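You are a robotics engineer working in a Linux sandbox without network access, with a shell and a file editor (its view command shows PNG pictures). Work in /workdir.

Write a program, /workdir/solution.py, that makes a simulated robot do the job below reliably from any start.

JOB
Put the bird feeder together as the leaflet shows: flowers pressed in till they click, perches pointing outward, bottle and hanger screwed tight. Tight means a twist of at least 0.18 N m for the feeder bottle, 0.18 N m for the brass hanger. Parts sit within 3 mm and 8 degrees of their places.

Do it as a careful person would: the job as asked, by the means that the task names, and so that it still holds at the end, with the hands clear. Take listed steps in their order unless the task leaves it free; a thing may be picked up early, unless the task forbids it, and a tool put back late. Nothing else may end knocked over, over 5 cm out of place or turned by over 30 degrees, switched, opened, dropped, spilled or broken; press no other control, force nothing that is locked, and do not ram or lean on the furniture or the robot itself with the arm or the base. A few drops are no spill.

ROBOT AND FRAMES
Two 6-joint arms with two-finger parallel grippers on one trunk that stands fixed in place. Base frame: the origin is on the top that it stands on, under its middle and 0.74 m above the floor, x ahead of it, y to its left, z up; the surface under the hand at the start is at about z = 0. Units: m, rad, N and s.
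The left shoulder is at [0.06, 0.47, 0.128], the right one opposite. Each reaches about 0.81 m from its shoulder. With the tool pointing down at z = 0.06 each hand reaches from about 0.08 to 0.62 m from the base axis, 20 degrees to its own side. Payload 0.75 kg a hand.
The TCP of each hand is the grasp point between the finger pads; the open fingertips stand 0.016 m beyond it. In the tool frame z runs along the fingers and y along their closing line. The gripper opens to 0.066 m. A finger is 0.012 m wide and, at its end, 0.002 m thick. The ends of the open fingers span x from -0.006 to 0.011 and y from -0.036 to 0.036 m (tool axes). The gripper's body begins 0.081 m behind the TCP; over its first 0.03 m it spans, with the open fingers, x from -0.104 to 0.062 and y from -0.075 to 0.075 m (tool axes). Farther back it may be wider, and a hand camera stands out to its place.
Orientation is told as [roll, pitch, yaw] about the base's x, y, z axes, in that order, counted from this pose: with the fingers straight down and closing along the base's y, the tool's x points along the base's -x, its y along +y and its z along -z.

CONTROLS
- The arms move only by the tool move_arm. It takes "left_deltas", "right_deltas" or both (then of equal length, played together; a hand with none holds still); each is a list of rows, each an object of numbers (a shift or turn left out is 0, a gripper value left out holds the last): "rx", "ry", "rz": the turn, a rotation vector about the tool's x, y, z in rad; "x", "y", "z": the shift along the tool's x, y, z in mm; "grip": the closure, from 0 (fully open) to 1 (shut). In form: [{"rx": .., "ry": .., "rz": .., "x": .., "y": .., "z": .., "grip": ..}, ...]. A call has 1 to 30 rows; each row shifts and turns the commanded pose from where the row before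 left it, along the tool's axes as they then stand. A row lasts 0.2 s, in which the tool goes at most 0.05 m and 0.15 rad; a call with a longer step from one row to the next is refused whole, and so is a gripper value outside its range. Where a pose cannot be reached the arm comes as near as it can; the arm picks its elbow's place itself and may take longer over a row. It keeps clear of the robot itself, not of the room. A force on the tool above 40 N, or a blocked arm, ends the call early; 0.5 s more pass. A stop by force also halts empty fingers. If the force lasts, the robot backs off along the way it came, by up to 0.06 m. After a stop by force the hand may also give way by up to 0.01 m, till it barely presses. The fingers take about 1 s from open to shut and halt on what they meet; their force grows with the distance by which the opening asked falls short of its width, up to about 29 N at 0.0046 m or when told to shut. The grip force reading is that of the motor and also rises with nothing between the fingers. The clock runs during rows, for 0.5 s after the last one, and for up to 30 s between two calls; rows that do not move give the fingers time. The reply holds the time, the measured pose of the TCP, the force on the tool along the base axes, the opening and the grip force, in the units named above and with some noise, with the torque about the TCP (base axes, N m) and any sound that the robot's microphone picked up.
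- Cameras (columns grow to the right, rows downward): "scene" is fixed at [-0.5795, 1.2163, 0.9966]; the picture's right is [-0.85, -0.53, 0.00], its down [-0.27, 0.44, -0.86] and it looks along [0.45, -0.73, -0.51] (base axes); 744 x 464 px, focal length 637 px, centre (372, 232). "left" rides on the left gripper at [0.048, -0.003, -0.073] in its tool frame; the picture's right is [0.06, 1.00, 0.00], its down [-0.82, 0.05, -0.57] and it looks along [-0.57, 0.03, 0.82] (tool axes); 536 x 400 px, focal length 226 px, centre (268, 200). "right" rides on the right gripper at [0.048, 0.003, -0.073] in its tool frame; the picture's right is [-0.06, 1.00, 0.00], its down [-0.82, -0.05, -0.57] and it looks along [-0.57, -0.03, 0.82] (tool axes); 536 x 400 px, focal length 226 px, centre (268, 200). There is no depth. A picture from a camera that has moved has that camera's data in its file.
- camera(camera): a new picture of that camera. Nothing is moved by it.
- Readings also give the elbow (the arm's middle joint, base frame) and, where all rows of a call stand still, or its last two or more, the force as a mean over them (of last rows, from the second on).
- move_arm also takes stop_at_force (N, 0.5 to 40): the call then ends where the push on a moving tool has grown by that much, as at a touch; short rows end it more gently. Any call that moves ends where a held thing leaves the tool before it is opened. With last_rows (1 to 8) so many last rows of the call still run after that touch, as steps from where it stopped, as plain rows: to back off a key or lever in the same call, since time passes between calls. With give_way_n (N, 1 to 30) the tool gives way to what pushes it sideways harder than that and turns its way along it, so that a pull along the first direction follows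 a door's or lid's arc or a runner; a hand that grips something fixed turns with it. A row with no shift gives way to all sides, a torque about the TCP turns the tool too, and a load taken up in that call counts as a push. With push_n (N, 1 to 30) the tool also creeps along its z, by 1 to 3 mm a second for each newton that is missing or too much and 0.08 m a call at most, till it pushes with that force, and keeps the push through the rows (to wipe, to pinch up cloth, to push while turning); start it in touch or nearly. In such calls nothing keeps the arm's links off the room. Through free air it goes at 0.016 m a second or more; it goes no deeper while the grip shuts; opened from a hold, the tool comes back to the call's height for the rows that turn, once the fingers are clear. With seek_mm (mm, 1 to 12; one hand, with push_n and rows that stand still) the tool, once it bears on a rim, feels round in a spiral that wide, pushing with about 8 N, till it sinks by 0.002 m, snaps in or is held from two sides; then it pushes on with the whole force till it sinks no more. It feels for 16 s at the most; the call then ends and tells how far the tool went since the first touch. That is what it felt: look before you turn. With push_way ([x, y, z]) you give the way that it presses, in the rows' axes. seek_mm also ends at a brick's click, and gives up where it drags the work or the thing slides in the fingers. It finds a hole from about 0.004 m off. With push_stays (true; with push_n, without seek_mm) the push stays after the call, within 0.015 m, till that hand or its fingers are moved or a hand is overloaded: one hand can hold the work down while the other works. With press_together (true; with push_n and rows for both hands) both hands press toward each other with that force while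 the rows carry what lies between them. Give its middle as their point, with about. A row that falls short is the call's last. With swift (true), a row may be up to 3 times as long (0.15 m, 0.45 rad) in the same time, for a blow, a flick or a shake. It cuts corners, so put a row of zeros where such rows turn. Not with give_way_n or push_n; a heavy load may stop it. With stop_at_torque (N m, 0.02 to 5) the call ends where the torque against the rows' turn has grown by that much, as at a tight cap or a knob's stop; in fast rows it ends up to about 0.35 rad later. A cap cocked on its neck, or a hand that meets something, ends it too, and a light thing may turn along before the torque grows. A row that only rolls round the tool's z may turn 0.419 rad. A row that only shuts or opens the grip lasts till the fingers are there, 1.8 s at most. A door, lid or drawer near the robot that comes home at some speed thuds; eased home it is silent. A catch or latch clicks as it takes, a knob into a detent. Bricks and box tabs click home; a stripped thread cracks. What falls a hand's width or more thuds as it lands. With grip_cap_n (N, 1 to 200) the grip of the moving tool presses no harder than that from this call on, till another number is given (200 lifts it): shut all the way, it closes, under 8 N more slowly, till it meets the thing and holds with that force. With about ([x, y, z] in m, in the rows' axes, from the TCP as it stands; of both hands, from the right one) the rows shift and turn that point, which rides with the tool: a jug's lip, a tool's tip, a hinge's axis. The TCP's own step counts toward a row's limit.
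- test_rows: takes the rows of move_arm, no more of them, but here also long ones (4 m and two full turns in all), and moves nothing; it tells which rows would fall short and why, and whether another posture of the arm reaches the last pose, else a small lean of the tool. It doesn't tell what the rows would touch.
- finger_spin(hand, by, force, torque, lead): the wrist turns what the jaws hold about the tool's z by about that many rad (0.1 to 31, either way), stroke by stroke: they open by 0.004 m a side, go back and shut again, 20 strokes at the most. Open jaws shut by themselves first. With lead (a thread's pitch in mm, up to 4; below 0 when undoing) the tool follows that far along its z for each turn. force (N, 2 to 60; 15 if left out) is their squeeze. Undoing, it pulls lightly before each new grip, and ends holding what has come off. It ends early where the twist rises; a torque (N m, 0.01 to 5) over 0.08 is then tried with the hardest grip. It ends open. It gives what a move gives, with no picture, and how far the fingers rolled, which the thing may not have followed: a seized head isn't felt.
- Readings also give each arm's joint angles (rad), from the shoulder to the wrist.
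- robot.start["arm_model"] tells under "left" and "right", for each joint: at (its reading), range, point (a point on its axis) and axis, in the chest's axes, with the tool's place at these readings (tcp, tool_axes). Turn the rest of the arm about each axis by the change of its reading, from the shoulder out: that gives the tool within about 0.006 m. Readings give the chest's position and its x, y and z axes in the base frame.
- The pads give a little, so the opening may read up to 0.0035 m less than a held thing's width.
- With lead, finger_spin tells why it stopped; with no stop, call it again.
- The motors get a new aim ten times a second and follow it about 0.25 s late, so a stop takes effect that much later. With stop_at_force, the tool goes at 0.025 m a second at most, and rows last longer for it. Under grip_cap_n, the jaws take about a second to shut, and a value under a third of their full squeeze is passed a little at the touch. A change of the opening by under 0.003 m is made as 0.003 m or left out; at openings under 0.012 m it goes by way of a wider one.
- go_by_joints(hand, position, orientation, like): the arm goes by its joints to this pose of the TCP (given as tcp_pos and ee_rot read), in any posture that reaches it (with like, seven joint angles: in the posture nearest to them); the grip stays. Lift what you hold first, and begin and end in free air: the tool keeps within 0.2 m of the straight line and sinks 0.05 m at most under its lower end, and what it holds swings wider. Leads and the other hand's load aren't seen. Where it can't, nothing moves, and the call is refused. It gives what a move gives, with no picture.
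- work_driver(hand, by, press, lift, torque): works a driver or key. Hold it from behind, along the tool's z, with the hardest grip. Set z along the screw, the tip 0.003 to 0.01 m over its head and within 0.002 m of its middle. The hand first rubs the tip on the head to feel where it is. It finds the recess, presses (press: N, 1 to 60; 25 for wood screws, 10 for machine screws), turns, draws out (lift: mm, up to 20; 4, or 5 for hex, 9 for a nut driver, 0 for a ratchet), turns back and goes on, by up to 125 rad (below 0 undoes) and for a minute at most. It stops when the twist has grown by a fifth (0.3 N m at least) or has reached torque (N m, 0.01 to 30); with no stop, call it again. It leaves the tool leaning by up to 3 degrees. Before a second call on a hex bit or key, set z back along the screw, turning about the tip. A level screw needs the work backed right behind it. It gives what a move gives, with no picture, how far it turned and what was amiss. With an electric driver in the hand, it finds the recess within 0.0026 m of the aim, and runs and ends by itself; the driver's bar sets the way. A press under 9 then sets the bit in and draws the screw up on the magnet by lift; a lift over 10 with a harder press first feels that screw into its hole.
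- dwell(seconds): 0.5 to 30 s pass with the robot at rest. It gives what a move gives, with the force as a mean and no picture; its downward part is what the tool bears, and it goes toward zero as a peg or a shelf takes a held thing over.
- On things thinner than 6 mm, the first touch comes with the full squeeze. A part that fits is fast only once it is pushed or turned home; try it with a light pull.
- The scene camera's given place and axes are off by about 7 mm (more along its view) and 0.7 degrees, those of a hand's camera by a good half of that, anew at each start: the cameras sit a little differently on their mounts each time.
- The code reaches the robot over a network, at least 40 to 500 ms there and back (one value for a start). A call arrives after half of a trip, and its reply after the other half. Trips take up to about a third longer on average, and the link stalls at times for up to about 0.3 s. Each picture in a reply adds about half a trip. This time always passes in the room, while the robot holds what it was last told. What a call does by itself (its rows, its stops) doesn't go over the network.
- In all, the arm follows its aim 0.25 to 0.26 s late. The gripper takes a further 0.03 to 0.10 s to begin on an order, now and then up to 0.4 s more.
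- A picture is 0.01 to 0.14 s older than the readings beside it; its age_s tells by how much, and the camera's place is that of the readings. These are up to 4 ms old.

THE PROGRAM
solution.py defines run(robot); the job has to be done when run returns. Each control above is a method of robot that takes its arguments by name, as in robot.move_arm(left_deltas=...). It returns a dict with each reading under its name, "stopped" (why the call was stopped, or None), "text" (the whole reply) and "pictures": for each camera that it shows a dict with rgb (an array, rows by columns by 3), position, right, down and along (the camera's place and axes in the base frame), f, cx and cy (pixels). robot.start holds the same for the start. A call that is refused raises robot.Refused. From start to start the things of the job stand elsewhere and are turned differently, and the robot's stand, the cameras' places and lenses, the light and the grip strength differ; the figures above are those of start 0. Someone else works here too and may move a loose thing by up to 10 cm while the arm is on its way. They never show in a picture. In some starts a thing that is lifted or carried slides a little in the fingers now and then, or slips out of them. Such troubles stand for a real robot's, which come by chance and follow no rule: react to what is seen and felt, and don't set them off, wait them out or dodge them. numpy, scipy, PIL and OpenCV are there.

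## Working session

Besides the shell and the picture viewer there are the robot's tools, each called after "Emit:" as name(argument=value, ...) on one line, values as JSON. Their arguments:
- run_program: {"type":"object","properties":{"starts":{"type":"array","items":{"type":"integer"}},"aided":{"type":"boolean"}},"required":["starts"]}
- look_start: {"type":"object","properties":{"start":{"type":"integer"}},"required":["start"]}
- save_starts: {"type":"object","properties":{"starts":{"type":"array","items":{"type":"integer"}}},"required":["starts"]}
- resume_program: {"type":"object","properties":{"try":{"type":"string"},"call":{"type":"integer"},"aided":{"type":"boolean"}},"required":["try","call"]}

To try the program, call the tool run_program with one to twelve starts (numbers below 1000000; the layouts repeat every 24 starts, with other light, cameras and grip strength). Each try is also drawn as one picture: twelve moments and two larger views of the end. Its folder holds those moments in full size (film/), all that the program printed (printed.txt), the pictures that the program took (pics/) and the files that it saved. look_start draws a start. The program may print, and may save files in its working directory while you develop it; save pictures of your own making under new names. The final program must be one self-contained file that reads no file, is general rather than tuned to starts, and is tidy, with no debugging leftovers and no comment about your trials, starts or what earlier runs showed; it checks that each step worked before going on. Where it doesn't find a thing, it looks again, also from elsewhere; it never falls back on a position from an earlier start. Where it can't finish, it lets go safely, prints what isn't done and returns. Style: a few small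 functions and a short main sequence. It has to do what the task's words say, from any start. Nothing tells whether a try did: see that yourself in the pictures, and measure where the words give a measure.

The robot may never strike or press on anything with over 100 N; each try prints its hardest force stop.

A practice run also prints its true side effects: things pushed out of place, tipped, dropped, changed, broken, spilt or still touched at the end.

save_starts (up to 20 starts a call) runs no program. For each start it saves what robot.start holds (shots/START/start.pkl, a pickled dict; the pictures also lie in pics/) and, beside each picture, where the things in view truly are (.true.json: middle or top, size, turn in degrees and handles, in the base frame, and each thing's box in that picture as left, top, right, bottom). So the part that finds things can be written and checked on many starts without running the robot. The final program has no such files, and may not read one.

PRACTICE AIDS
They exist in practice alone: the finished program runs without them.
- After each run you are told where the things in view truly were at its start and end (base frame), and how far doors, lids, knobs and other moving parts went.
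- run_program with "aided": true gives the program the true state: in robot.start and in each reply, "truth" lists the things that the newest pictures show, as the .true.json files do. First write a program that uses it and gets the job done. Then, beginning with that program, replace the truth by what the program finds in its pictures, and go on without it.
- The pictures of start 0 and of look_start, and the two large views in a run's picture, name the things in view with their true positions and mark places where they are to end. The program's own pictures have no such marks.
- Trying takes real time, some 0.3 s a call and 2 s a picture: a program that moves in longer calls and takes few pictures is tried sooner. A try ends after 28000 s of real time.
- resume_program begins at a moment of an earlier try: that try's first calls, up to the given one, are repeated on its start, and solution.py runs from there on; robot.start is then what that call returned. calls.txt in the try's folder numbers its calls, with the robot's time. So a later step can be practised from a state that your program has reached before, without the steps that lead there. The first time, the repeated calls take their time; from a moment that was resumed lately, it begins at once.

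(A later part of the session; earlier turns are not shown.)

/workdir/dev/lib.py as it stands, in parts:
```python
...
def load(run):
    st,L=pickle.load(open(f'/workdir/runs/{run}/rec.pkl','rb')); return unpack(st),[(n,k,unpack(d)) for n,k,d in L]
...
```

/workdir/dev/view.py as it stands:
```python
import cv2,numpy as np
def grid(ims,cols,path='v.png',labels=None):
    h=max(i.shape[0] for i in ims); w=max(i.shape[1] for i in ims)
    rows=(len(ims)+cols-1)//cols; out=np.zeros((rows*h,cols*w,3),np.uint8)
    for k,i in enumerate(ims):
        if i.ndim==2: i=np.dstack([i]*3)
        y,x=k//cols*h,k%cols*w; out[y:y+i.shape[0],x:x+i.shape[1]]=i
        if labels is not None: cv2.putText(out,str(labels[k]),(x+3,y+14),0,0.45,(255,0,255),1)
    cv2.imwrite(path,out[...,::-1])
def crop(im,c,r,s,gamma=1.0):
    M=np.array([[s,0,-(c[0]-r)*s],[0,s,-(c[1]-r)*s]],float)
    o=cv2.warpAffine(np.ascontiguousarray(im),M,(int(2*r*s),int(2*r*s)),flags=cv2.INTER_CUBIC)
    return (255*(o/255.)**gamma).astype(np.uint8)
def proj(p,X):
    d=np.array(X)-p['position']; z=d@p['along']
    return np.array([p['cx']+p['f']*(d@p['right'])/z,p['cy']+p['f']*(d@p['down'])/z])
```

Emit:
resume_program(try="018_start2", call=323, aided=true)

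```text
start 2: the program ran to its end; ended at 1304 s after 252 calls; force stops 0; side effects: none; picture: runs/019_start2/film.png
truly, at the start (base frame, m): feeder dish middle [0.221, 0.004, 0.022], turned 85.0 degrees; black perch middle [0.298, -0.396, 0.008], turned -59.0 degrees; black perch middle [0.117, -0.167, 0.008], turned 13.0 degrees; black perch middle [0.526, -0.152, 0.008], turned -142.0 degrees; black perch middle [0.501, 0.021, 0.008], turned 111.0 degrees; white seal middle [0.091, 0.259, 0.005], turned -61.0 degrees; green ant moat middle [0.488, 0.373, 0.011], turned 59.0 degrees; yellow flower middle [0.375, -0.005, 0.013], turned -73.0 degrees; yellow flower middle [0.429, 0.234, 0.013], turned 138.0 degrees; yellow flower middle [0.239, 0.403, 0.013], turned 44.0 degrees; yellow flower middle [0.372, 0.044, 0.013], turned -95.0 degrees; feeder bottle middle [0.488, 0.13, 0.029], turned -12.0 degrees; brass hanger middle [0.205, -0.334, 0.009], turned -3.0 degrees; perch holder middle [0.33, -0.235, 0.009], turned -90.0 degrees; flower holder middle [0.28, 0.21, 0.008], turned -90.0 degrees; leaflet middle [0.718, 0.037, 0.133], turned -86.0 degrees
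truly, at the end (base frame, m): feeder dish middle [0.229, -0.017, 0.022], turned -122.0 degrees; black perch middle [0.31, -0.067, 0.025], turned -31.0 degrees; black perch middle [0.148, 0.032, 0.025], turned 151.0 degrees; black perch middle [0.179, -0.098, 0.025], turned -122.0 degrees; black perch middle [0.279, 0.064, 0.025], turned 59.0 degrees; white seal middle [0.229, -0.018, 0.028], turned 7.0 degrees; green ant moat middle [0.23, -0.017, 0.169], turned 148.0 degrees; yellow flower middle [0.272, -0.043, 0.039], turned 119.0 degrees; yellow flower middle [0.256, 0.025, 0.039], turned 139.0 degrees; yellow flower middle [0.203, -0.059, 0.039], turned 128.0 degrees; yellow flower middle [0.187, 0.009, 0.039], turned 109.0 degrees; feeder bottle middle [0.229, -0.017, 0.111], turned 91.0 degrees; brass hanger middle [0.229, -0.017, 0.203], turned 105.0 degrees; perch holder middle [0.33, -0.235, 0.009], turned -90.0 degrees; flower holder middle [0.28, 0.21, 0.008], turned -90.0 degrees
The feeder is put together.
calls 252 pics 41 t 1303.8 cpu 24 MB 185
```

Emit:
run_program(starts=[28,31,34], aided=true)

```text
start 28: the program ran to its end; ended at 807 s after 323 calls; force stops 5, the hardest at 65 N; side effects: none; picture: runs/020_start28/film.png
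truly, at the start (base frame, m): feeder dish middle [0.308, -0.006, 0.022], turned -20.0 degrees; black perch middle [0.442, -0.406, 0.008], turned 131.0 degrees; black perch middle [0.486, -0.184, 0.008], turned -87.0 degrees; black perch middle [0.14, -0.278, 0.023], turned 37.0 degrees; black perch middle [0.343, -0.337, 0.015], turned -179.0 degrees; white seal middle [0.191, 0.234, 0.005], turned -76.0 degrees; green ant moat middle [0.079, 0.281, 0.011], turned -44.0 degrees; yellow flower middle [0.435, 0.194, 0.013], turned 156.0 degrees; yellow flower middle [0.474, 0.148, 0.013], turned 33.0 degrees; yellow flower middle [0.468, 0.239, 0.013], turned 49.0 degrees; yellow flower middle [0.527, 0.361, 0.013], turned -152.0 degrees; feeder bottle middle [0.259, 0.447, 0.029], turned 41.0 degrees; brass hanger middle [0.203, -0.434, 0.009], turned 11.0 degrees; perch holder middle [0.247, -0.254, 0.009], turned -66.0 degrees; flower holder middle [0.359, 0.264, 0.008], turned -114.0 degrees; leaflet middle [0.712, 0.075, 0.133], turned -98.0 degrees
truly, at the end (base frame, m): feeder dish middle [0.226, -0.02, 0.022], turned 148.0 degrees; black perch middle [0.145, 0.03, 0.025], turned 148.0 degrees; black perch middle [0.302, -0.088, 0.008], turned -19.0 degrees; black perch middle [0.438, -0.171, 0.023], turned -61.0 degrees; black perch middle [0.343, -0.337, 0.015], turned -179.0 degrees; white seal middle [0.191, 0.234, 0.005], turned -76.0 degrees; green ant moat middle [0.079, 0.281, 0.011], turned -44.0 degrees; yellow flower middle [0.184, 0.007, 0.039], turned -97.0 degrees; yellow flower middle [0.268, -0.046, 0.039], turned -69.0 degrees; yellow flower middle [0.253, 0.023, 0.039], turned -12.0 degrees; yellow flower middle [0.2, -0.062, 0.039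], turned -96.0 degrees; feeder bottle middle [0.259, 0.447, 0.029], turned 41.0 degrees; brass hanger middle [0.203, -0.434, 0.009], turned 11.0 degrees; flower holder middle [0.359, 0.264, 0.008], turned -114.0 degrees; perch holder middle [0.247, -0.254, 0.009], turned -66.0 degrees
Setback: the perch is not where it was
Setback: there is no way to move the perch
Setback: there is no way to move the perch
Setback: there is no way to move the perch
Setback: there is no way to move the perch
Setback: there is no way to move the perch
Setback: there is no way to move the perch
Stopped, as there were too many setbacks. Not fitted: 2 x perch, 1 x seal, 1 x bottle, 1 x moat, 1 x hanger.
calls 323 pics 80 t 806.8 cpu 119 MB 234

start 31: the program ran to its end; ended at 2214 s after 898 calls; force stops 0; side effects: feeder perch3 is still touched; picture: runs/020_start31/film.png
truly, at the start (base frame, m): feeder dish middle [0.38, -0.055, 0.022], turned 102.0 degrees; black perch middle [0.17, -0.071, 0.008], turned 74.0 degrees; black perch middle [0.163, 0.013, 0.008], turned 102.0 degrees; black perch middle [0.161, -0.344, 0.008], turned -46.0 degrees; black perch middle [0.38, -0.45, 0.008], turned -117.0 degrees; white seal middle [0.518, 0.35, 0.005], turned 140.0 degrees; green ant moat middle [0.334, 0.338, 0.011], turned 68.0 degrees; yellow flower middle [0.167, 0.151, 0.013], turned -170.0 degrees; yellow flower middle [0.217, 0.38, 0.013], turned -47.0 degrees; yellow flower middle [0.216, 0.286, 0.013], turned 26.0 degrees; yellow flower middle [0.376, 0.254, 0.013], turned 23.0 degrees; feeder bottle middle [0.414, 0.152, 0.029], turned 142.0 degrees; brass hanger middle [0.511, -0.253, 0.009], turned 153.0 degrees; flower holder middle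 [0.28, 0.16, 0.008], turned -90.0 degrees; perch holder middle [0.33, -0.285, 0.009], turned -90.0 degrees; leaflet middle [0.649, 0.021, 0.133], turned -79.0 degrees
truly, at the end (base frame, m): feeder dish middle [0.221, -0.021, 0.022], turned -52.0 degrees; black perch middle [0.281, -0.097, 0.028], turned -52.0 degrees; black perch middle [0.147, -0.08, 0.025], turned -142.0 degrees; black perch middle [0.297, 0.446, 0.299], turned -25.0 degrees; black perch middle [0.162, 0.054, 0.025], turned 129.0 degrees; white seal middle [0.221, -0.02, 0.028], turned 87.0 degrees; green ant moat middle [0.221, -0.02, 0.169], turned -133.0 degrees; yellow flower middle [0.19, 0.019, 0.039], turned -172.0 degrees; yellow flower middle [0.182, -0.052, 0.039], turned -91.0 degrees; yellow flower middle [0.261, 0.01, 0.039], turned -130.0 degrees; yellow flower middle [0.252, -0.06, 0.039], turned -106.0 degrees; feeder bottle middle [0.221, -0.021, 0.111], turned 104.0 degrees; brass hanger middle [0.221, -0.021, 0.203], turned -26.0 degrees; perch holder middle [0.33, -0.285, 0.009], turned -90.0 degrees; flower holder middle [0.278, 0.16, 0.008], turned -90.0 degrees
Setback: the flower did not stay in its place
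Setback: the dish is not where it was
Setback: the dish is not where it was
Setback: the dish is not where it was
Setback: the dish is not where it was
Setback: the dish is not where it was
The feeder is put together.
calls 898 pics 195 t 2213.5 cpu 147 MB 387

start 34: the program ran to its end; ended at 701 s after 286 calls; force stops 1, the hardest at 40 N; side effects: none; picture: runs/020_start34/film.png
truly, at the start (base frame, m): feeder dish middle [0.317, -0.055, 0.022], turned -80.0 degrees; black perch middle [0.13, -0.268, 0.008], turned -98.0 degrees; black perch middle [0.495, -0.17, 0.008], turned 37.0 degrees; black perch middle [0.493, -0.28, 0.008], turned -10.0 degrees; black perch middle [0.489, -0.35, 0.008], turned -176.0 degrees; white seal middle [0.486, 0.065, 0.005], turned -138.0 degrees; green ant moat middle [0.318, 0.406, 0.011], turned -52.0 degrees; yellow flower middle [0.081, 0.212, 0.013], turned 35.0 degrees; yellow flower middle [0.103, 0.074, 0.013], turned -39.0 degrees; yellow flower middle [0.336, 0.311, 0.013], turned 106.0 degrees; yellow flower middle [0.385, 0.274, 0.013], turned 105.0 degrees; feeder bottle middle [0.489, 0.362, 0.029], turned -3.0 degrees; brass hanger middle [0.266, -0.426, 0.009], turned 9.0 degrees; perch holder middle [0.33, -0.285, 0.009], turned -90.0 degrees; flower holder middle [0.28, 0.16, 0.008], turned -90.0 degrees; leaflet middle [0.687, -0.1, 0.133], turned -98.0 degrees
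truly, at the end (base frame, m): feeder dish middle [0.224, 0.013, 0.022], turned -74.0 degrees; black perch middle [0.13, -0.268, 0.008], turned -98.0 degrees; black perch middle [0.493, -0.28, 0.008], turned -10.0 degrees; black perch middle [0.489, -0.35, 0.008], turned -176.0 degrees; green ant moat middle [0.318, 0.406, 0.011], turned -52.0 degrees; yellow flower middle [0.238, -0.035, 0.039], turned -90.0 degrees; yellow flower middle [0.21, 0.06, 0.039], turned -68.0 degrees; yellow flower middle [0.158, -0.039, 0.013], turned 60.0 degrees; yellow flower middle [0.272, 0.027, 0.039], turned -84.0 degrees; feeder bottle middle [0.489, 0.362, 0.029], turned -3.0 degrees; brass hanger middle [0.266, -0.426, 0.009], turned 9.0 degrees; perch holder middle [0.33, -0.285, 0.009], turned -90.0 degrees; flower holder middle [0.28, 0.16, 0.008], turned -90.0 degrees
Setback: the flower did not stay in its place
Setback: the flower did not stay in its place
Setback: there is no way to move the flower
Setback: there is no way to move the flower
Setback: there is no way to move the flower
Setback: there is no way to move the flower
Setback: there is no way to move the flower
Setback: there is no way to move the flower
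Stopped, as there were too many setbacks. Not fitted: 1 x flower, 4 x perch, 1 x seal, 1 x bottle, 1 x moat, 1 x hanger.
calls 286 pics 84 t 700.5 cpu 102 MB 239
```

```bash
ls -lt --time-style=full-iso /workdir/runs | head -6
```

```text
total 168
drwxr-xr-x 4 agent agent 4096 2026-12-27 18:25:20.875872746 +0000 020_start31
drwxr-xr-x 4 agent agent 4096 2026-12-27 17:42:32.191988103 +0000 020_start28
drwxr-xr-x 4 agent agent 4096 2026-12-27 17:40:29.867993596 +0000 020_start34
drwxr-xr-x 4 agent agent 4096 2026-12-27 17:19:25.424050381 +0000 019_start2
drwxr-xr-x 4 agent agent 4096 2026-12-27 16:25:17.460196243 +0000 018_start2
```

View /workdir/runs/019_start2/film.png

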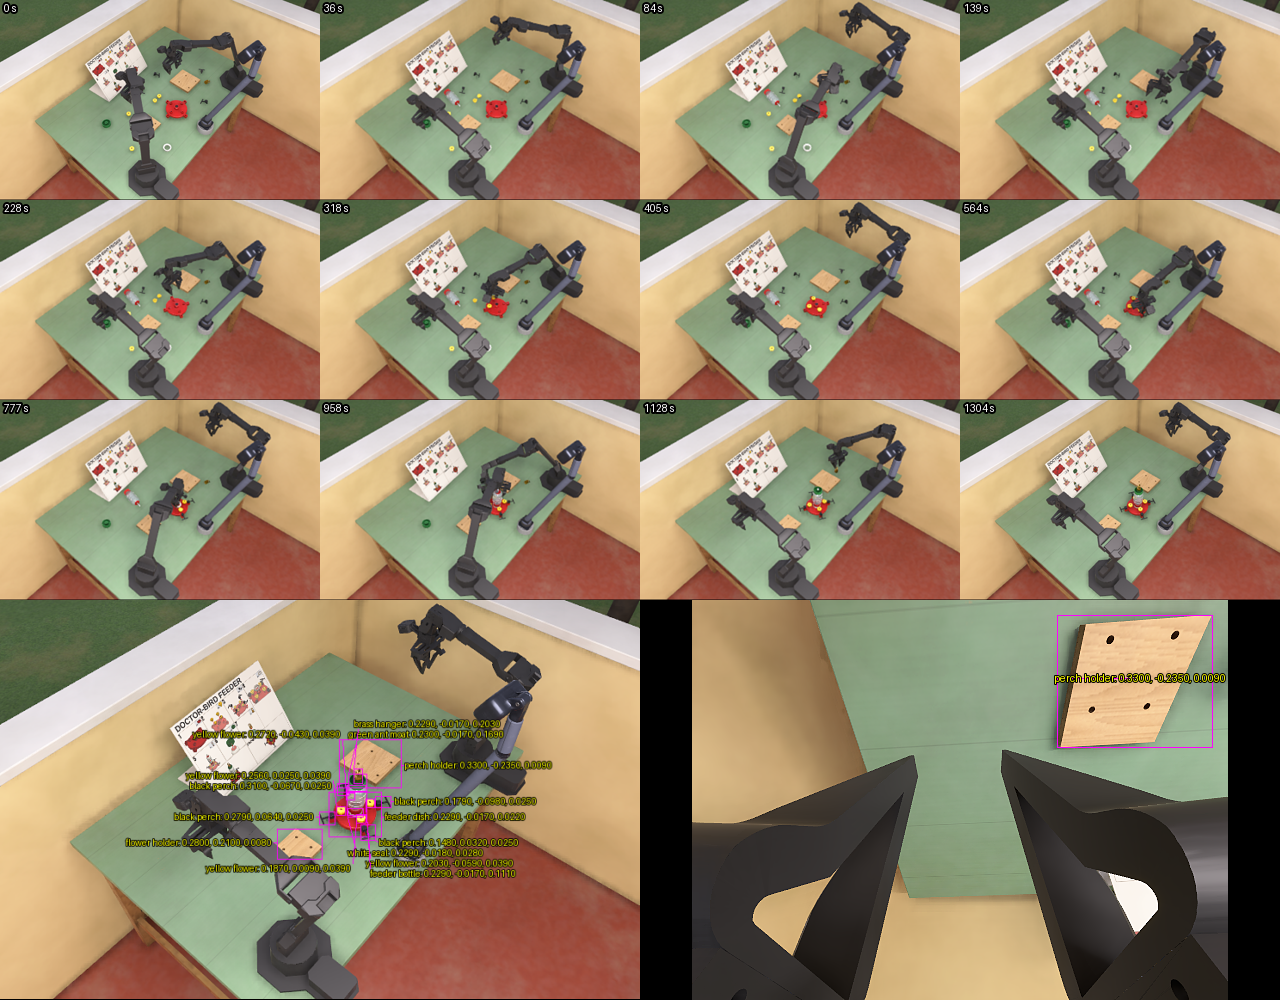

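```bash
cd /workdir && cut -c1-230 runs/019_start2/out.txt
```

```text
#323 CHECKPOINT bottle0 323
#327 plan bottle [488.51 127.53  29.2 ] 90 left tilts 30 60 None [460. 145.   0.]
#332 pick bottle left miss [-0.23 -0.69 -0.27] q 0.59 open 0.0567 33.3
#336 held bottle [-0.2  -0.26 -0.04] [-0.03  0.66  0.11] q 0.61 243 246 open 0.0567
#338 put [0.78 0.32 0.76] [-0.1, -5.9, 2.8]
#342 plan bottle [459.8  144.48  76.86] 0 left tilts 0 0 0 [227.03 -15.09  32.18]
#349 pick bottle left miss [ 0.02  0.18 -0.19] q 0.65 open 0.0564 33.1
#352 held bottle [-0.17 -0.39 -1.31] [ 0.2   0.24 -1.2 ] q 0.65 228 229 open 0.0564
#356 dish [-0.23 -0.26  0.43] [ 0.07 -0.08  0.14] 0.56 269
#358 brace 2 1 -1.0629388558183455 [6.45 5.89 0.03] [-8.8, -9.2, 15.0]
#360 held bottle [ 0.13 -0.22 -0.16] [ 0.39  0.09 -0.83] q 0.51 180 181 open 0.0564
#360 dish [ 0.56 -0.69 -0.73] [-0.05  0.09 -0.08] 0.67 169
#366 lined [-0.7  -0.68 -0.57]
#368 lower 0.005 [0.37 0.09 9.84] [-0.1, 0.9, 2.7]
#370 held bottle [ 0.    0.03 -0.45] [-1.03  0.03  0.41] q 0.5 175 173 open 0.0569
#370 over [-0.68  2.29  9.82] [   1.4     0.58 -105.71] 0.61
#372 stroke [226.81 -15.92 148.35] q5 2.785 F [-5.9, 15.8, -4.5] twist 0.019 open 0.0569 10.8 brace [0.0, 0.6, 16.9]
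#373 held bottle [-0.13  0.23 -0.37] [ 0.44  0.2  -0.38] q 0.58 209 210 open 0.0569
#373 over [-0.33  1.59  6.79] [  0.22   0.59 -65.77] 0.71
#375 dish [ 0.13  0.13 -0.09] [0.05 0.07 0.08] 0.69 190
#379 regrip miss [0.14 0.69 2.58]
#381 regripped [226.21 -14.62 147.54] q5 -2.805 F [5.1, -11.7, 3.2] twist 0.013 open 0.0572 9.5 brace [1.1, 0.2, 17.5]
#383 stroke [227.12 -13.82 145.85] q5 2.779 F [4.0, -10.8, -1.9] twist -0.001 open 0.0575 10.1 brace [-2.5, -1.2, 18.5]
#385 dish [-0.05 -1.64 -0.01] [-0.04  0.03 -1.64] 0.7 183
#386 regrip miss [0.03 0.17 0.18]
#388 regripped [227.23 -13.12 146.43] q5 -2.803 F [-0.6, 4.9, 0.1] twist -0.001 open 0.0572 9.5 brace [-0.8, -0.2, 17.6]
#390 stroke [227.13 -13.22 144.34] q5 2.79 F [-3.4, 4.2, 2.9] twist 0.048 open 0.0572 9.1 brace [-0.3, -1.1, 17.1]
#392 dish [ 0.11 -0.16 -0.05] [ 0.03 -0.   -0.31] 0.69 180
#393 regrip miss [-0.57  0.49 -0.47]
#395 regripped [227.53 -13.12 144.44] q5 -2.801 F [0.8, -2.6, 1.3] twist 0.039 open 0.0564 9.0 brace [-0.6, -0.8, 17.3]
#397 STOP move_arm stopped in row 9 (left hand): the torque grew by the amount asked; the commanded pose is now the measured one
#397 stroke [227.93 -14.63 141.56] q5 -0.153 F [2.2, -9.3, 6.9] twist -0.081 open 0.0569 11.3 brace [0.3, -1.0, 16.3]
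#398 twist -0.199 -0.178
#399 twist 0.081 -0.167
#400 twist 0.28 -0.144
#401 twist 0.229 -0.137
#402 twist 0.308 -0.125
#403 twist 0.297 -0.11
#404 twist 0.356 -0.101
#407 in place bottle [-0.35  0.13  0.16] [0.08 0.18 1.1 ] 0.5 119 colour 0.97 dish 0.6
#410 CHECKPOINT moat0 410
#413 plan moat [489.75 371.12  12.26] 0 left tilts 15 15 0 [232.67 -17.11 158.35]
#420 pick moat left miss [ 0.53 -0.52 -0.62] q 0.92 open 0.0528 12.5
#422 held moat [-0.06 -0.29 -0.04] [ 0.02  0.09 -0.26] q 0.91 273 272 open 0.0528
#424 dish [-0.88 -0.05  0.66] [0.63 0.07 0.28] 0.44 189
#426 brace 2 1 -1.4176692348413442 [ 2.6   1.7  -0.04] [-15.4, -15.0, 17.3]
#428 held moat [-0.04  0.01  0.15] [-0.02  0.   -0.11] q 0.77 231 231 open 0.0528
#428 dish [ 0.28 -0.09 -0.5 ] [-0.5  -0.21  0.18] 0.54 138
#429 lined [0.1  0.55 0.16]
#430 lower 0.025 [ 0.29 -0.37 26.26] [4.8, -9.9, 5.6]
#432 held moat [-0.01 -0.04 -0.2 ] [-0.05 -0.23 -0.64] q 0.76 227 231 open 0.0528
#432 over [-0.93 -1.42  0.64] [-0.3   0.19  0.37] 0.71
#435 in place moat [-0.99 -0.76 -0.03] [ 0.32 -0.48  0.41] 0.83 225 colour 0.88 dish 0.75
#438 CHECKPOINT hanger0 438
#441 plan hanger [ 204.33 -334.94    8.47] 109 right tilts 1 0 None [ 302.87 -365.     16.98]
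#449 pick hanger right miss [ 1.08  0.96 -0.41] q 0.79 open 0.025 32.9
#452 held hanger [ 0.43 -0.06  0.43] [ 0.08 -0.22  0.46] q 0.76 94 96 open 0.025
#454 put [ 0.54 -0.68  0.95] [0.5, 1.7, -0.3]
#459 plan hanger [ 325.48 -362.68    8.49] 108 right tilts 43 50 None [ 325.   -371.02    3.38]
#465 pick hanger right miss [-1.06  0.19 -0.54] q 0.69 open 0.0244 32.7
#469 held hanger [ 0.43 -0.38  0.44] [ 0.07 -0.16  1.01] q 0.51 79 84 open 0.0242
#471 put [-1.58  0.51 -1.04] [-2.3, 0.7, -1.1]
#476 plan hanger [ 326.16 -372.57   22.36] 0 right tilts 0 0 11 [233.72 -16.64 179.66]
#483 pick hanger right miss [-0.8   0.18 -0.38] q 0.63 open 0.0247 33.2
#485 held hanger [ 0.36  0.09 -0.43] [-0.   -0.11 -2.02] q 0.67 77 79 open 0.0247
#488 dish [-0.99 -0.04  0.27] [ 0.13  0.02 -0.32] 0.54 239
#490 brace 3 1 -2.4222991721053653 [ 5.11 -8.85  0.62] [2.7, -3.2, 15.7]
#492 held hanger [ 0.11 -0.02 -0.47] [ 0.02 -0.03  0.03] q 0.58 66 62 open 0.0247
#492 dish [ 0.67  0.09 -0.3 ] [-0.06 -0.    0.14] 0.65 71
#494 lined [ 0.12  0.02 -0.99]
#496 lower 0.005 [0.52 0.48 4.29] [7.5, 18.8, 11.6]
#498 held hanger [3.4  1.29 3.71] [  1.18 -11.18  -0.42] q 0.23 21 25 open 0.0247
#498 over [2.61 2.79 8.42] [ -1.22  -1.29 -76.06] 0.4
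#500 stroke [238.47 -17.38 205.89] q5 2.79 F [5.0, 12.0, 14.4] twist 0.025 open 0.0234 18.8 brace [-3.1, 2.6, 20.2]
#501 held hanger [ 0.91 -0.32 -0.67] [-0.19  7.25  0.01] q 0.17 17 21 open 0.0234
#501 over [-0.19 -3.73  6.38] [  0.7   -0.27 -36.76] 0.34
#503 dish [-0.38  0.86 -0.38] [-0.31  0.29  0.28] 0.62 188
#506 regrip miss [ 0.38 -0.15  0.27]
#508 regripped [233.33 -20.2  206.75] q5 -2.795 F [-2.4, -6.2, -0.9] twist 0.018 open 0.0244 19.3 brace [0.4, -1.3, 18.5]
#510 stroke [233.63 -20.63 205.1 ] q5 2.791 F [-1.4, -4.0, -6.7] twist 0.056 open 0.0244 19.6 brace [0.8, -1.8, 18.0]
#512 dish [ 0.14 -0.07 -0.03] [ 0.01  0.04 -0.2 ] 0.56 171
#513 regrip miss [-0.24 -0.52 -0.84]
#515 regripped [233.63 -20.01 204.24] q5 -2.794 F [-7.5, -19.5, -8.5] twist -0.054 open 0.0247 19.1 brace [-0.3, -1.2, 18.6]
#517 stroke [233.73 -19.92 202.51] q5 2.789 F [0.1, 0.9, 7.7] twist 0.053 open 0.0247 19.1 brace [0.0, -1.0, 18.8]
#519 dish [-0.07 -0.41 -0.01] [ 0.01  0.02 -0.09] 0.57 173
#521 regrip miss [-0.03 -0.81 -0.45]
#523 regripped [233.63 -19.61 201.64] q5 -2.798 F [6.1, 15.4, 7.0] twist 0.024 open 0.025 19.5 brace [-0.1, -0.1, 18.3]
#525 stroke [233.73 -20.03 200.21] q5 2.792 F [-1.1, -2.0, 7.8] twist 0.045 open 0.025 19.6 brace [-0.8, -1.3, 18.3]
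#527 dish [ 0.18 -0.17 -0.02] [-0.02  0.03 -0.13] 0.57 172
#530 regrip miss [-0.32  0.13  0.25]
#532 regripped [233.73 -19.72 199.51] q5 -2.797 F [-4.2, -10.1, -3.3] twist 0.003 open 0.0252 19.2 brace [-0.4, 0.0, 18.1]
#534 stroke [233.64 -19.62 197.83] q5 2.799 F [-0.6, -7.4, 4.7] twist 0.022 open 0.0252 19.0 brace [-0.6, -0.1, 18.7]
#536 dish [0.11 0.04 0.01] [-0.17 -0.17 -0.24] 0.54 161
#538 regrip miss [ 0.6  -0.9   0.46]
#540 regripped [233.33 -20.02 201.2 ] q5 -2.791 F [2.0, 4.0, -0.4] twist -0.005 open 0.025 19.5 brace [0.2, -0.9, 18.1]
#542 STOP move_arm stopped in row 6 (right hand): the torque grew by the amount asked; the commanded pose is now the measured one
#542 stroke [235.73 -20.93 199.63] q5 -0.718 F [1.1, -0.4, 0.4] twist -0.068 open 0.0229 15.2 brace [-1.6, 1.1, 19.8]
#543 twist -0.057 -0.724
#544 twist 0.054 -0.71
#545 twist 0.114 -0.682
#546 twist 0.147 -0.651
#547 twist 0.149 -0.62
#548 twist 0.152 -0.593
#549 twist 0.211 -0.556
#550 twist 0.207 -0.525
#553 dish [ 6.65 -0.03  0.31] [-0.03 -0.08 -6.53] 0.48 151
#555 regrip miss [-0.66 -0.48  0.14]
#557 regripped [227.85 -17.21 201.39] q5 -2.797 F [2.8, 9.5, 4.1] twist -0.05 open 0.025 19.0 brace [0.2, -1.0, 18.2]
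#559 STOP move_arm stopped in row 3 (right hand): the torque grew by the amount asked; the commanded pose is now the measured one
#559 stroke [227.96 -17.01 201.22] q5 -2.594 F [-0.7, -1.0, 0.5] twist -0.164 open 0.0244 17.3 brace [-0.4, 1.1, 19.4]
#560 twist -0.139 -2.616
#561 twist 0.257 -2.6
#562 twist 0.217 -2.592
#563 twist 0.296 -2.574
#564 twist 0.227 -2.564
#565 twist 0.277 -2.546
#566 twist 0.326 -2.525
#569 in place hanger [ 0.86  1.2  -0.16] [-0.16  0.03 -9.58] 0.45 43 colour 0.74 dish 0.6
```

```bash
cd /workdir/dev && cat > tr.py <<'EOF'
# tr.py run from to [names]
from lib import *
run=os.path.basename(glob.glob(f'/workdir/runs/{sys.argv[1]}*')[0]); a,b=int(sys.argv[2]),int(sys.argv[3]); names=sys.argv[4:]
st,L=pickle.load(open(f'/workdir/runs/{run}/rec.pkl','rb')); base=pickle.load(open(f'/workdir/runs/{run}/fits.pkl','rb'))[0]
for n in range(a,b+1):
    name,k,d=L[n-1-base]
    if isinstance(d,str): print(n,d); continue
    if name=='camera':
        print(n,'camera',k['camera'],[(t['name'].split()[-1],np.round(np.array(t['centre'])*1000,1).tolist(),{x:t[x] for x in t if x not in('name','centre','size','box','handles','top')}) for t in d.get('truth',[]) if any(x in t['name'] for x in names)]); continue
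    h='left' if 'left_deltas' in k or k.get('hand')=='left' else 'right'; o='left' if h=='right' else 'right'
    print(n,name[:4],h,len(k.get(h+'_deltas',[])),{x:v for x,v in k.items() if x in('push_n','grip_cap_n','stop_at_torque','seek_mm')},np.array(d[h+'_tcp_pos'])*1000,'q5',d[h+'_joint angles'][6],'F',d[h+'_ft_force'],'T',d[h+'_torque'],'op',d[h+'_opening'],'|',np.array(d[o+'_tcp_pos'])*1000,d[o+'_ft_force'],d[o+'_torque'][2])
EOF
python tr.py 019_start2 527 570 dish hanger bottle | cut -c1-420; python tr.py 019_start2 392 407 dish bottle | cut -c1-300
```

```text
527 camera right [('dish', [235.0, -20.0, 22.0], {'yaw': -114.0, 'tilt': 0, 'foot_top_z': [0.0, 0.044]}), ('bottle', [235.0, -19.0, 112.0], {'yaw': 107.0, 'tilt': 0, 'foot_top_z': [0.033, 0.19]}), ('hanger', [235.0, -19.0, 204.0], {'yaw': 138.0, 'tilt': 0, 'foot_top_z': [0.181, 0.227]})]
528 move right 4 {} [231.1 -18.1 201.6] q5 2.805 F [-6.2, -14.5, -7.5] T [0.37, -0.25, -0.04] op 0.038 | [280.9  36.5  36. ] [-0.5, -0.7, 18.9] 0.01
529 move right 4 {} [231.7 -17.2 201.8] q5 2.808 F [-2.5, -5.9, -2.8] T [0.41, -0.12, 0.01] op 0.038 | [280.9  36.5  36. ] [-0.8, -1.3, 18.2] 0.03
530 move right 4 {} [232.7 -17.8 199.8] q5 2.805 F [2.9, 8.9, 3.2] T [-0.4, 0.07, 0.01] op 0.038 | [280.9  36.5  36. ] [-1.1, -0.9, 18.3] 0.0
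531 move right 14 {} [232.4 -17.6 198.7] q5 -2.784 F [0.3, 1.9, -0.4] T [-0.02, -0.06, 0.01] op 0.038 | [281.   36.5  36. ] [-0.6, 0.4, 18.3] 0.03
532 move right 2 {'grip_cap_n': 20} [232.7 -18.  198.7] q5 -2.798 F [-4.2, -10.1, -3.3] T [0.13, -0.1, 0.0] op 0.0252 | [281.   36.6  36.1] [-0.4, 0.0, 18.1] 0.07
533 move right 2 {} [232.6 -18.3 198.4] q5 -2.796 F [6.4, 14.6, 19.1] T [-0.43, 0.25, 0.03] op 0.0252 | [281.   36.5  36. ] [-0.6, -1.0, 18.8] -0.03
534 move right 14 {'stop_at_torque': 0.12} [232.6 -17.9 197. ] q5 2.798 F [-0.6, -7.4, 4.7] T [0.16, 0.1, 0.02] op 0.0252 | [281.   36.6  36. ] [-0.6, -0.1, 18.7] 0.03
535 move right 2 {'grip_cap_n': 200} [232.1 -18.7 197.3] q5 2.801 F [-5.8, -13.8, -7.6] T [0.35, -0.11, 0.0] op 0.0382 | [281.   36.6  36. ] [-0.7, -0.6, 18.4] 0.04
536 camera right [('dish', [235.0, -19.0, 22.0], {'yaw': -114.0, 'tilt': 0, 'foot_top_z': [0.0, 0.044]}), ('bottle', [235.0, -19.0, 112.0], {'yaw': 107.0, 'tilt': 0, 'foot_top_z': [0.033, 0.19]}), ('hanger', [235.0, -19.0, 203.0], {'yaw': 178.0, 'tilt': 0, 'foot_top_z': [0.18, 0.226]})]
537 move right 4 {} [231.3 -17.7 200. ] q5 2.805 F [3.2, 9.3, 3.2] T [-0.36, 0.12, 0.0] op 0.0382 | [281.1  36.6  36. ] [-0.7, 0.6, 18.5] 0.0
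538 move right 4 {} [231.9 -17.6 199.6] q5 2.803 F [2.3, 7.0, 3.0] T [-0.25, 0.11, -0.01] op 0.0382 | [281.1  36.6  36.1] [-0.8, 0.6, 18.0] -0.01
539 move right 14 {} [232.1 -18.3 200.3] q5 -2.782 F [0.5, 2.1, 1.1] T [-0.2, -0.04, 0.01] op 0.0382 | [281.1  36.6  36.1] [0.2, 0.0, 19.2] 0.03
540 move right 2 {'grip_cap_n': 20} [232.3 -18.3 200.4] q5 -2.791 F [2.0, 4.0, -0.4] T [-0.24, 0.04, 0.0] op 0.025 | [281.1  36.6  36.1] [0.2, -0.9, 18.1] 0.0
541 move right 2 {} [232.4 -18.4 200.2] q5 -2.791 F [4.8, 14.4, 19.1] T [-0.4, 0.2, 0.08] op 0.025 | [281.1  36.7  36. ] [0.3, -1.0, 18.7] 0.02
542 move right 14 {'stop_at_torque': 0.12} [234.7 -19.2 198.8] q5 -0.719 F [1.1, -0.4, 0.4] T [0.16, 0.03, -0.07] op 0.0229 | [281.6  37.   35.9] [-1.6, 1.1, 19.8] 0.28
543 move right 2 {'grip_cap_n': 200} [235.  -19.4 198.8] q5 -0.724 F [-1.5, -5.2, 0.8] T [0.17, -0.25, -0.06] op 0.0226 | [281.5  37.1  35.9] [-1.2, 0.3, 19.2] 0.09
544 move right 1 {} [234.7 -19.3 198.8] q5 -0.71 F [-1.4, -4.8, -0.7] T [0.2, -0.22, 0.05] op 0.0226 | [281.5  37.1  35.9] [-1.1, -0.5, 18.8] 0.01
545 move right 1 {} [234.2 -19.1 198.9] q5 -0.684 F [2.7, 1.8, 1.1] T [0.19, -0.08, 0.11] op 0.0224 | [281.6  37.1  35.9] [0.0, 0.3, 18.5] -0.06
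546 move right 1 {} [234.  -19.6 198.9] q5 -0.651 F [-3.1, -9.0, -1.7] T [0.39, -0.03, 0.14] op 0.0221 | [281.6  37.1  35.9] [-1.2, -0.2, 19.8] -0.12
547 move right 1 {} [233.3 -19.3 198.7] q5 -0.621 F [1.7, 0.5, 0.4] T [0.01, 0.25, 0.15] op 0.0221 | [281.7  37.1  35.9] [0.2, -0.1, 18.9] -0.05
548 move right 1 {} [232.9 -18.9 198.8] q5 -0.595 F [1.0, 3.6, 2.2] T [0.06, -0.11, 0.15] op 0.0221 | [281.7  37.2  35.8] [-0.7, 0.1, 19.3] -0.06
549 move right 1 {} [232.3 -18.7 198.9] q5 -0.555 F [5.3, 13.7, 11.4] T [-0.37, 0.36, 0.22] op 0.0221 | [281.8  37.2  35.8] [-0.6, -0.1, 19.0] -0.07
550 move right 1 {} [231.9 -18.9 198.9] q5 -0.525 F [-6.0, -13.3, -2.3] T [0.3, -0.14, 0.2] op 0.0218 | [282.   37.2  35.8] [0.2, 0.6, 18.2] -0.13
551 move right 1 {} [230.7 -18.1 198.8] q5 -0.487 F [2.7, 9.5, 6.7] T [-0.37, 0.24, 0.22] op 0.0218 | [282.2  37.3  35.7] [-0.5, -0.1, 18.6] -0.13
552 move right 2 {'grip_cap_n': 200} [230.8 -18.7 198.8] q5 -0.483 F [3.6, 6.8, 3.1] T [-0.27, 0.21, 0.01] op 0.038 | [282.2  37.   36. ] [0.3, 0.4, 17.8] 0.02
553 camera right [('dish', [229.0, -17.0, 22.0], {'yaw': -121.0, 'tilt': 0, 'foot_top_z': [0.0, 0.044]}), ('bottle', [229.0, -17.0, 112.0], {'yaw': 92.0, 'tilt': 0, 'foot_top_z': [0.033, 0.19]}), ('hanger', [229.0, -16.0, 203.0], {'yaw': 101.0, 'tilt': 0, 'foot_top_z': [0.18, 0.226]})]
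554 go_b right 0 {} [228.  -16.1 204.4] q5 -0.483 F [-7.3, -20.7, -9.5] T [0.29, -0.21, -0.01] op 0.038 | [282.2  37.   36. ] [-0.6, 0.2, 19.0] 0.04
555 move right 4 {} [227.3 -15.  200.2] q5 -0.483 F [-0.6, 1.8, -0.9] T [-0.05, -0.09, 0.01] op 0.038 | [282.2  37.   36. ] [-0.5, 1.0, 18.7] 0.04
556 move right 6 {} [227.  -15.3 200.4] q5 -2.794 F [1.2, 4.1, 0.6] T [-0.28, 0.0, -0.05] op 0.038 | [282.2  36.9  36. ] [-0.4, 0.8, 18.8] 0.04
557 move right 2 {'grip_cap_n': 20} [226.8 -15.5 200.6] q5 -2.798 F [2.8, 9.5, 4.1] T [-0.44, 0.0, -0.04] op 0.025 | [282.2  36.9  36. ] [0.2, -1.0, 18.2] 0.02
558 move right 2 {} [226.6 -15.6 200.6] q5 -2.798 F [8.1, 23.2, 9.1] T [-0.34, 0.28, -0.09] op 0.025 | [282.2  36.9  36. ] [-0.1, -0.3, 18.6] 0.04
559 move right 14 {'stop_at_torque': 0.12} [226.9 -15.3 200.4] q5 -2.595 F [-0.7, -1.0, 0.5] T [0.29, -0.16, -0.17] op 0.0244 | [282.2  36.9  36. ] [-0.4, 1.1, 19.4] 0.05
560 move right 2 {'grip_cap_n': 200} [227.  -15.3 200.4] q5 -2.618 F [1.8, 5.2, 3.6] T [-0.12, -0.25, -0.14] op 0.0242 | [282.2  36.9  36. ] [-0.8, 0.4, 19.3] 0.06
561 move right 1 {} [227.  -15.4 200.4] q5 -2.601 F [-0.7, -5.1, -0.2] T [0.43, -0.07, 0.25] op 0.0242 | [282.2  36.9  36. ] [0.2, 0.3, 18.9] -0.01
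562 move right 1 {} [226.9 -15.4 200.4] q5 -2.592 F [-1.8, -5.4, 0.4] T [0.47, -0.04, 0.21] op 0.0242 | [282.2  36.9  36. ] [0.0, 0.9, 18.6] 0.05
563 move right 1 {} [226.9 -15.4 200.4] q5 -2.574 F [-1.3, -6.5, -0.8] T [0.4, -0.07, 0.29] op 0.0242 | [282.2  36.9  36. ] [-0.2, -0.2, 19.0] -0.01
564 move right 1 {} [226.8 -15.4 200.4] q5 -2.564 F [-1.1, -6.0, -0.2] T [0.42, -0.08, 0.22] op 0.0242 | [282.2  36.9  36. ] [0.4, 0.0, 19.5] 0.01
565 move right 1 {} [226.8 -15.4 200.4] q5 -2.546 F [3.0, 8.2, 5.1] T [-0.26, -0.13, 0.28] op 0.0242 | [282.2  36.9  36. ] [-0.1, 0.0, 19.1] 0.02
566 move right 1 {} [226.7 -15.5 200.4] q5 -2.525 F [-1.4, -5.1, 0.2] T [0.39, -0.03, 0.32] op 0.0242 | [282.1  36.9  36. ] [0.5, 0.8, 18.3] 0.01
567 move right 2 {'grip_cap_n': 200} [226.3 -16.  200.9] q5 -2.52 F [-6.3, -14.7, -8.8] T [0.37, -0.05, -0.05] op 0.0361 | [282.1  36.9  36. ] [0.0, -0.7, 18.7] 0.02
568 move right 7 {} [225.1 -17.4 252.1] q5 -2.55 F [-0.3, 1.7, 0.3] T [-0.25, -0.03, -0.03] op 0.0361 | [282.1  36.9  36. ] [0.5, 1.1, 19.1] 0.04
569 camera right [('dish', [229.0, -17.0, 22.0], {'yaw': -121.0, 'tilt': 0, 'foot_top_z': [0.0, 0.044]}), ('bottle', [229.0, -17.0, 112.0], {'yaw': 91.0, 'tilt': 0, 'foot_top_z': [0.033, 0.19]}), ('hanger', [229.0, -16.0, 203.0], {'yaw': 105.0, 'tilt': 0, 'foot_top_z': [0.18, 0.225]})]
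570 go_b right 0 {} [225.3 -17.5 261.4] q5 -2.55 F [-7.8, -24.1, -13.2] T [0.39, -0.08, 0.02] op 0.0361 | [282.1  36.9  36. ] [0.4, -0.1, 18.7] 0.05
392 camera left [('dish', [229.0, -12.0, 22.0], {'yaw': -119.0, 'tilt': 0, 'foot_top_z': [0.0, 0.044]}), ('bottle', [229.0, -12.0, 113.0], {'yaw': -122.0, 'tilt': 0, 'foot_top_z': [0.034, 0.191]})]
393 move left 4 {} [229.2 -10.8 142.5] q5 -2.789 F [2.8, -6.7, 1.6] T [0.1, 0.13, 0.04] op 0.066 | [297.5 -38.4  40. ] [-0.5, -0.4, 17.5] 0.04
394 move left 14 {} [229.7 -11.2 142.3] q5 2.791 F [-2.3, 4.7, -4.0] T [-0.4, -0.09, 0.0] op 0.066 | [297.5 -38.4  40. ] [-0.2, -0.8, 18.9] 0.02
395 move left 2 {'grip_cap_n': 11} [229.4 -11.2 142.4] q5 2.8 F [0.8, -2.6, 1.3] T [0.03, 0.08, 0.04] op 0.0564 | [297.5 -38.4  40. ] [-0.6, -0.8, 17.3] -0.02
396 move left 2 {} [229.5 -11.1 142.2] q5 2.8 F [1.7, -7.3, 14.0] T [0.48, -0.07, -0.02] op 0.0567 | [297.6 -38.5  39.9] [0.2, 0.2, 17.3] 0.04
397 move left 14 {'stop_at_torque': 0.12} [229.8 -12.7 139.5] q5 0.152 F [2.2, -9.3, 6.9] T [0.23, 0.29, -0.08] op 0.0569 | [298.9 -39.2  40.1] [0.3, -1.0, 16.3] 0.13
398 move left 2 {'grip_cap_n': 200} [229.3 -13.  139.5] q5 0.178 F [-2.2, 3.5, -0.1] T [-0.35, -0.37, -0.2] op 0.0562 | [298.8 -39.2  40. ] [0.4, -0.8, 17.9] 0.08
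399 move left 1 {} [229.7 -12.5 139.6] q5 0.166 F [-6.4, 16.8, -6.3] T [-0.6, -0.33, 0.08] op 0.0562 | [298.8 -39.1  40. ] [0.3, 0.0, 18.3] 0.11
400 move left 1 {} [230.4 -11.7 139.7] q5 0.143 F [-0.5, 0.2, 0.9] T [-0.25, 0.0, 0.28] op 0.0562 | [298.7 -39.1  40. ] [0.7, -1.1, 17.5] 0.08
401 move left 1 {} [230.6 -11.6 139.7] q5 0.138 F [0.6, 2.3, 0.7] T [-0.29, 0.07, 0.23] op 0.0562 | [298.7 -39.1  40. ] [0.0, -0.9, 18.4] 0.12
402 move left 1 {} [231.1 -11.2 139.6] q5 0.126 F [-0.9, 2.4, -0.3] T [-0.34, 0.23, 0.31] op 0.0562 | [298.6 -39.   40. ] [0.1, 0.2, 17.8] 0.12
403 move left 1 {} [231.8 -11.2 139.7] q5 0.11 F [-0.5, 5.1, -1.1] T [-0.28, 0.32, 0.3] op 0.0562 | [298.6 -39.   40. ] [0.1, -0.2, 17.3] 0.06
404 move left 1 {} [232.2 -11.  139.6] q5 0.099 F [4.5, -7.8, 2.6] T [-0.07, 0.46, 0.36] op 0.0562 | [298.6 -38.9  40. ] [0.0, -0.7, 17.1] 0.06
405 move left 2 {'grip_cap_n': 200} [232.5 -10.7 139.5] q5 0.096 F [1.3, -4.6, 2.2] T [0.25, 0.18, -0.05] op 0.066 | [298.5 -38.9  40. ] [0.1, -0.7, 16.9] 0.09
406 move left 7 {} [232.7  -9.  186.8] q5 0.14 F [-3.4, 8.6, -8.3] T [-0.39, -0.21, -0.03] op 0.066 | [298.4 -38.8  40. ] [1.2, -0.6, 18.4] 0.06
407 camera left [('dish', [234.0, -16.0, 22.0], {'yaw': -124.0, 'tilt': 0, 'foot_top_z': [0.0, 0.044]}), ('bottle', [234.0, -16.0, 111.0], {'yaw': 86.0, 'tilt': 0, 'foot_top_z': [0.033, 0.19]})]
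```

```bash
cd /workdir && python dev/show.py 019_start2 488 492 498 501 503 536 553 569 n=3 f=0 s=1
```

```text
(no output)
```

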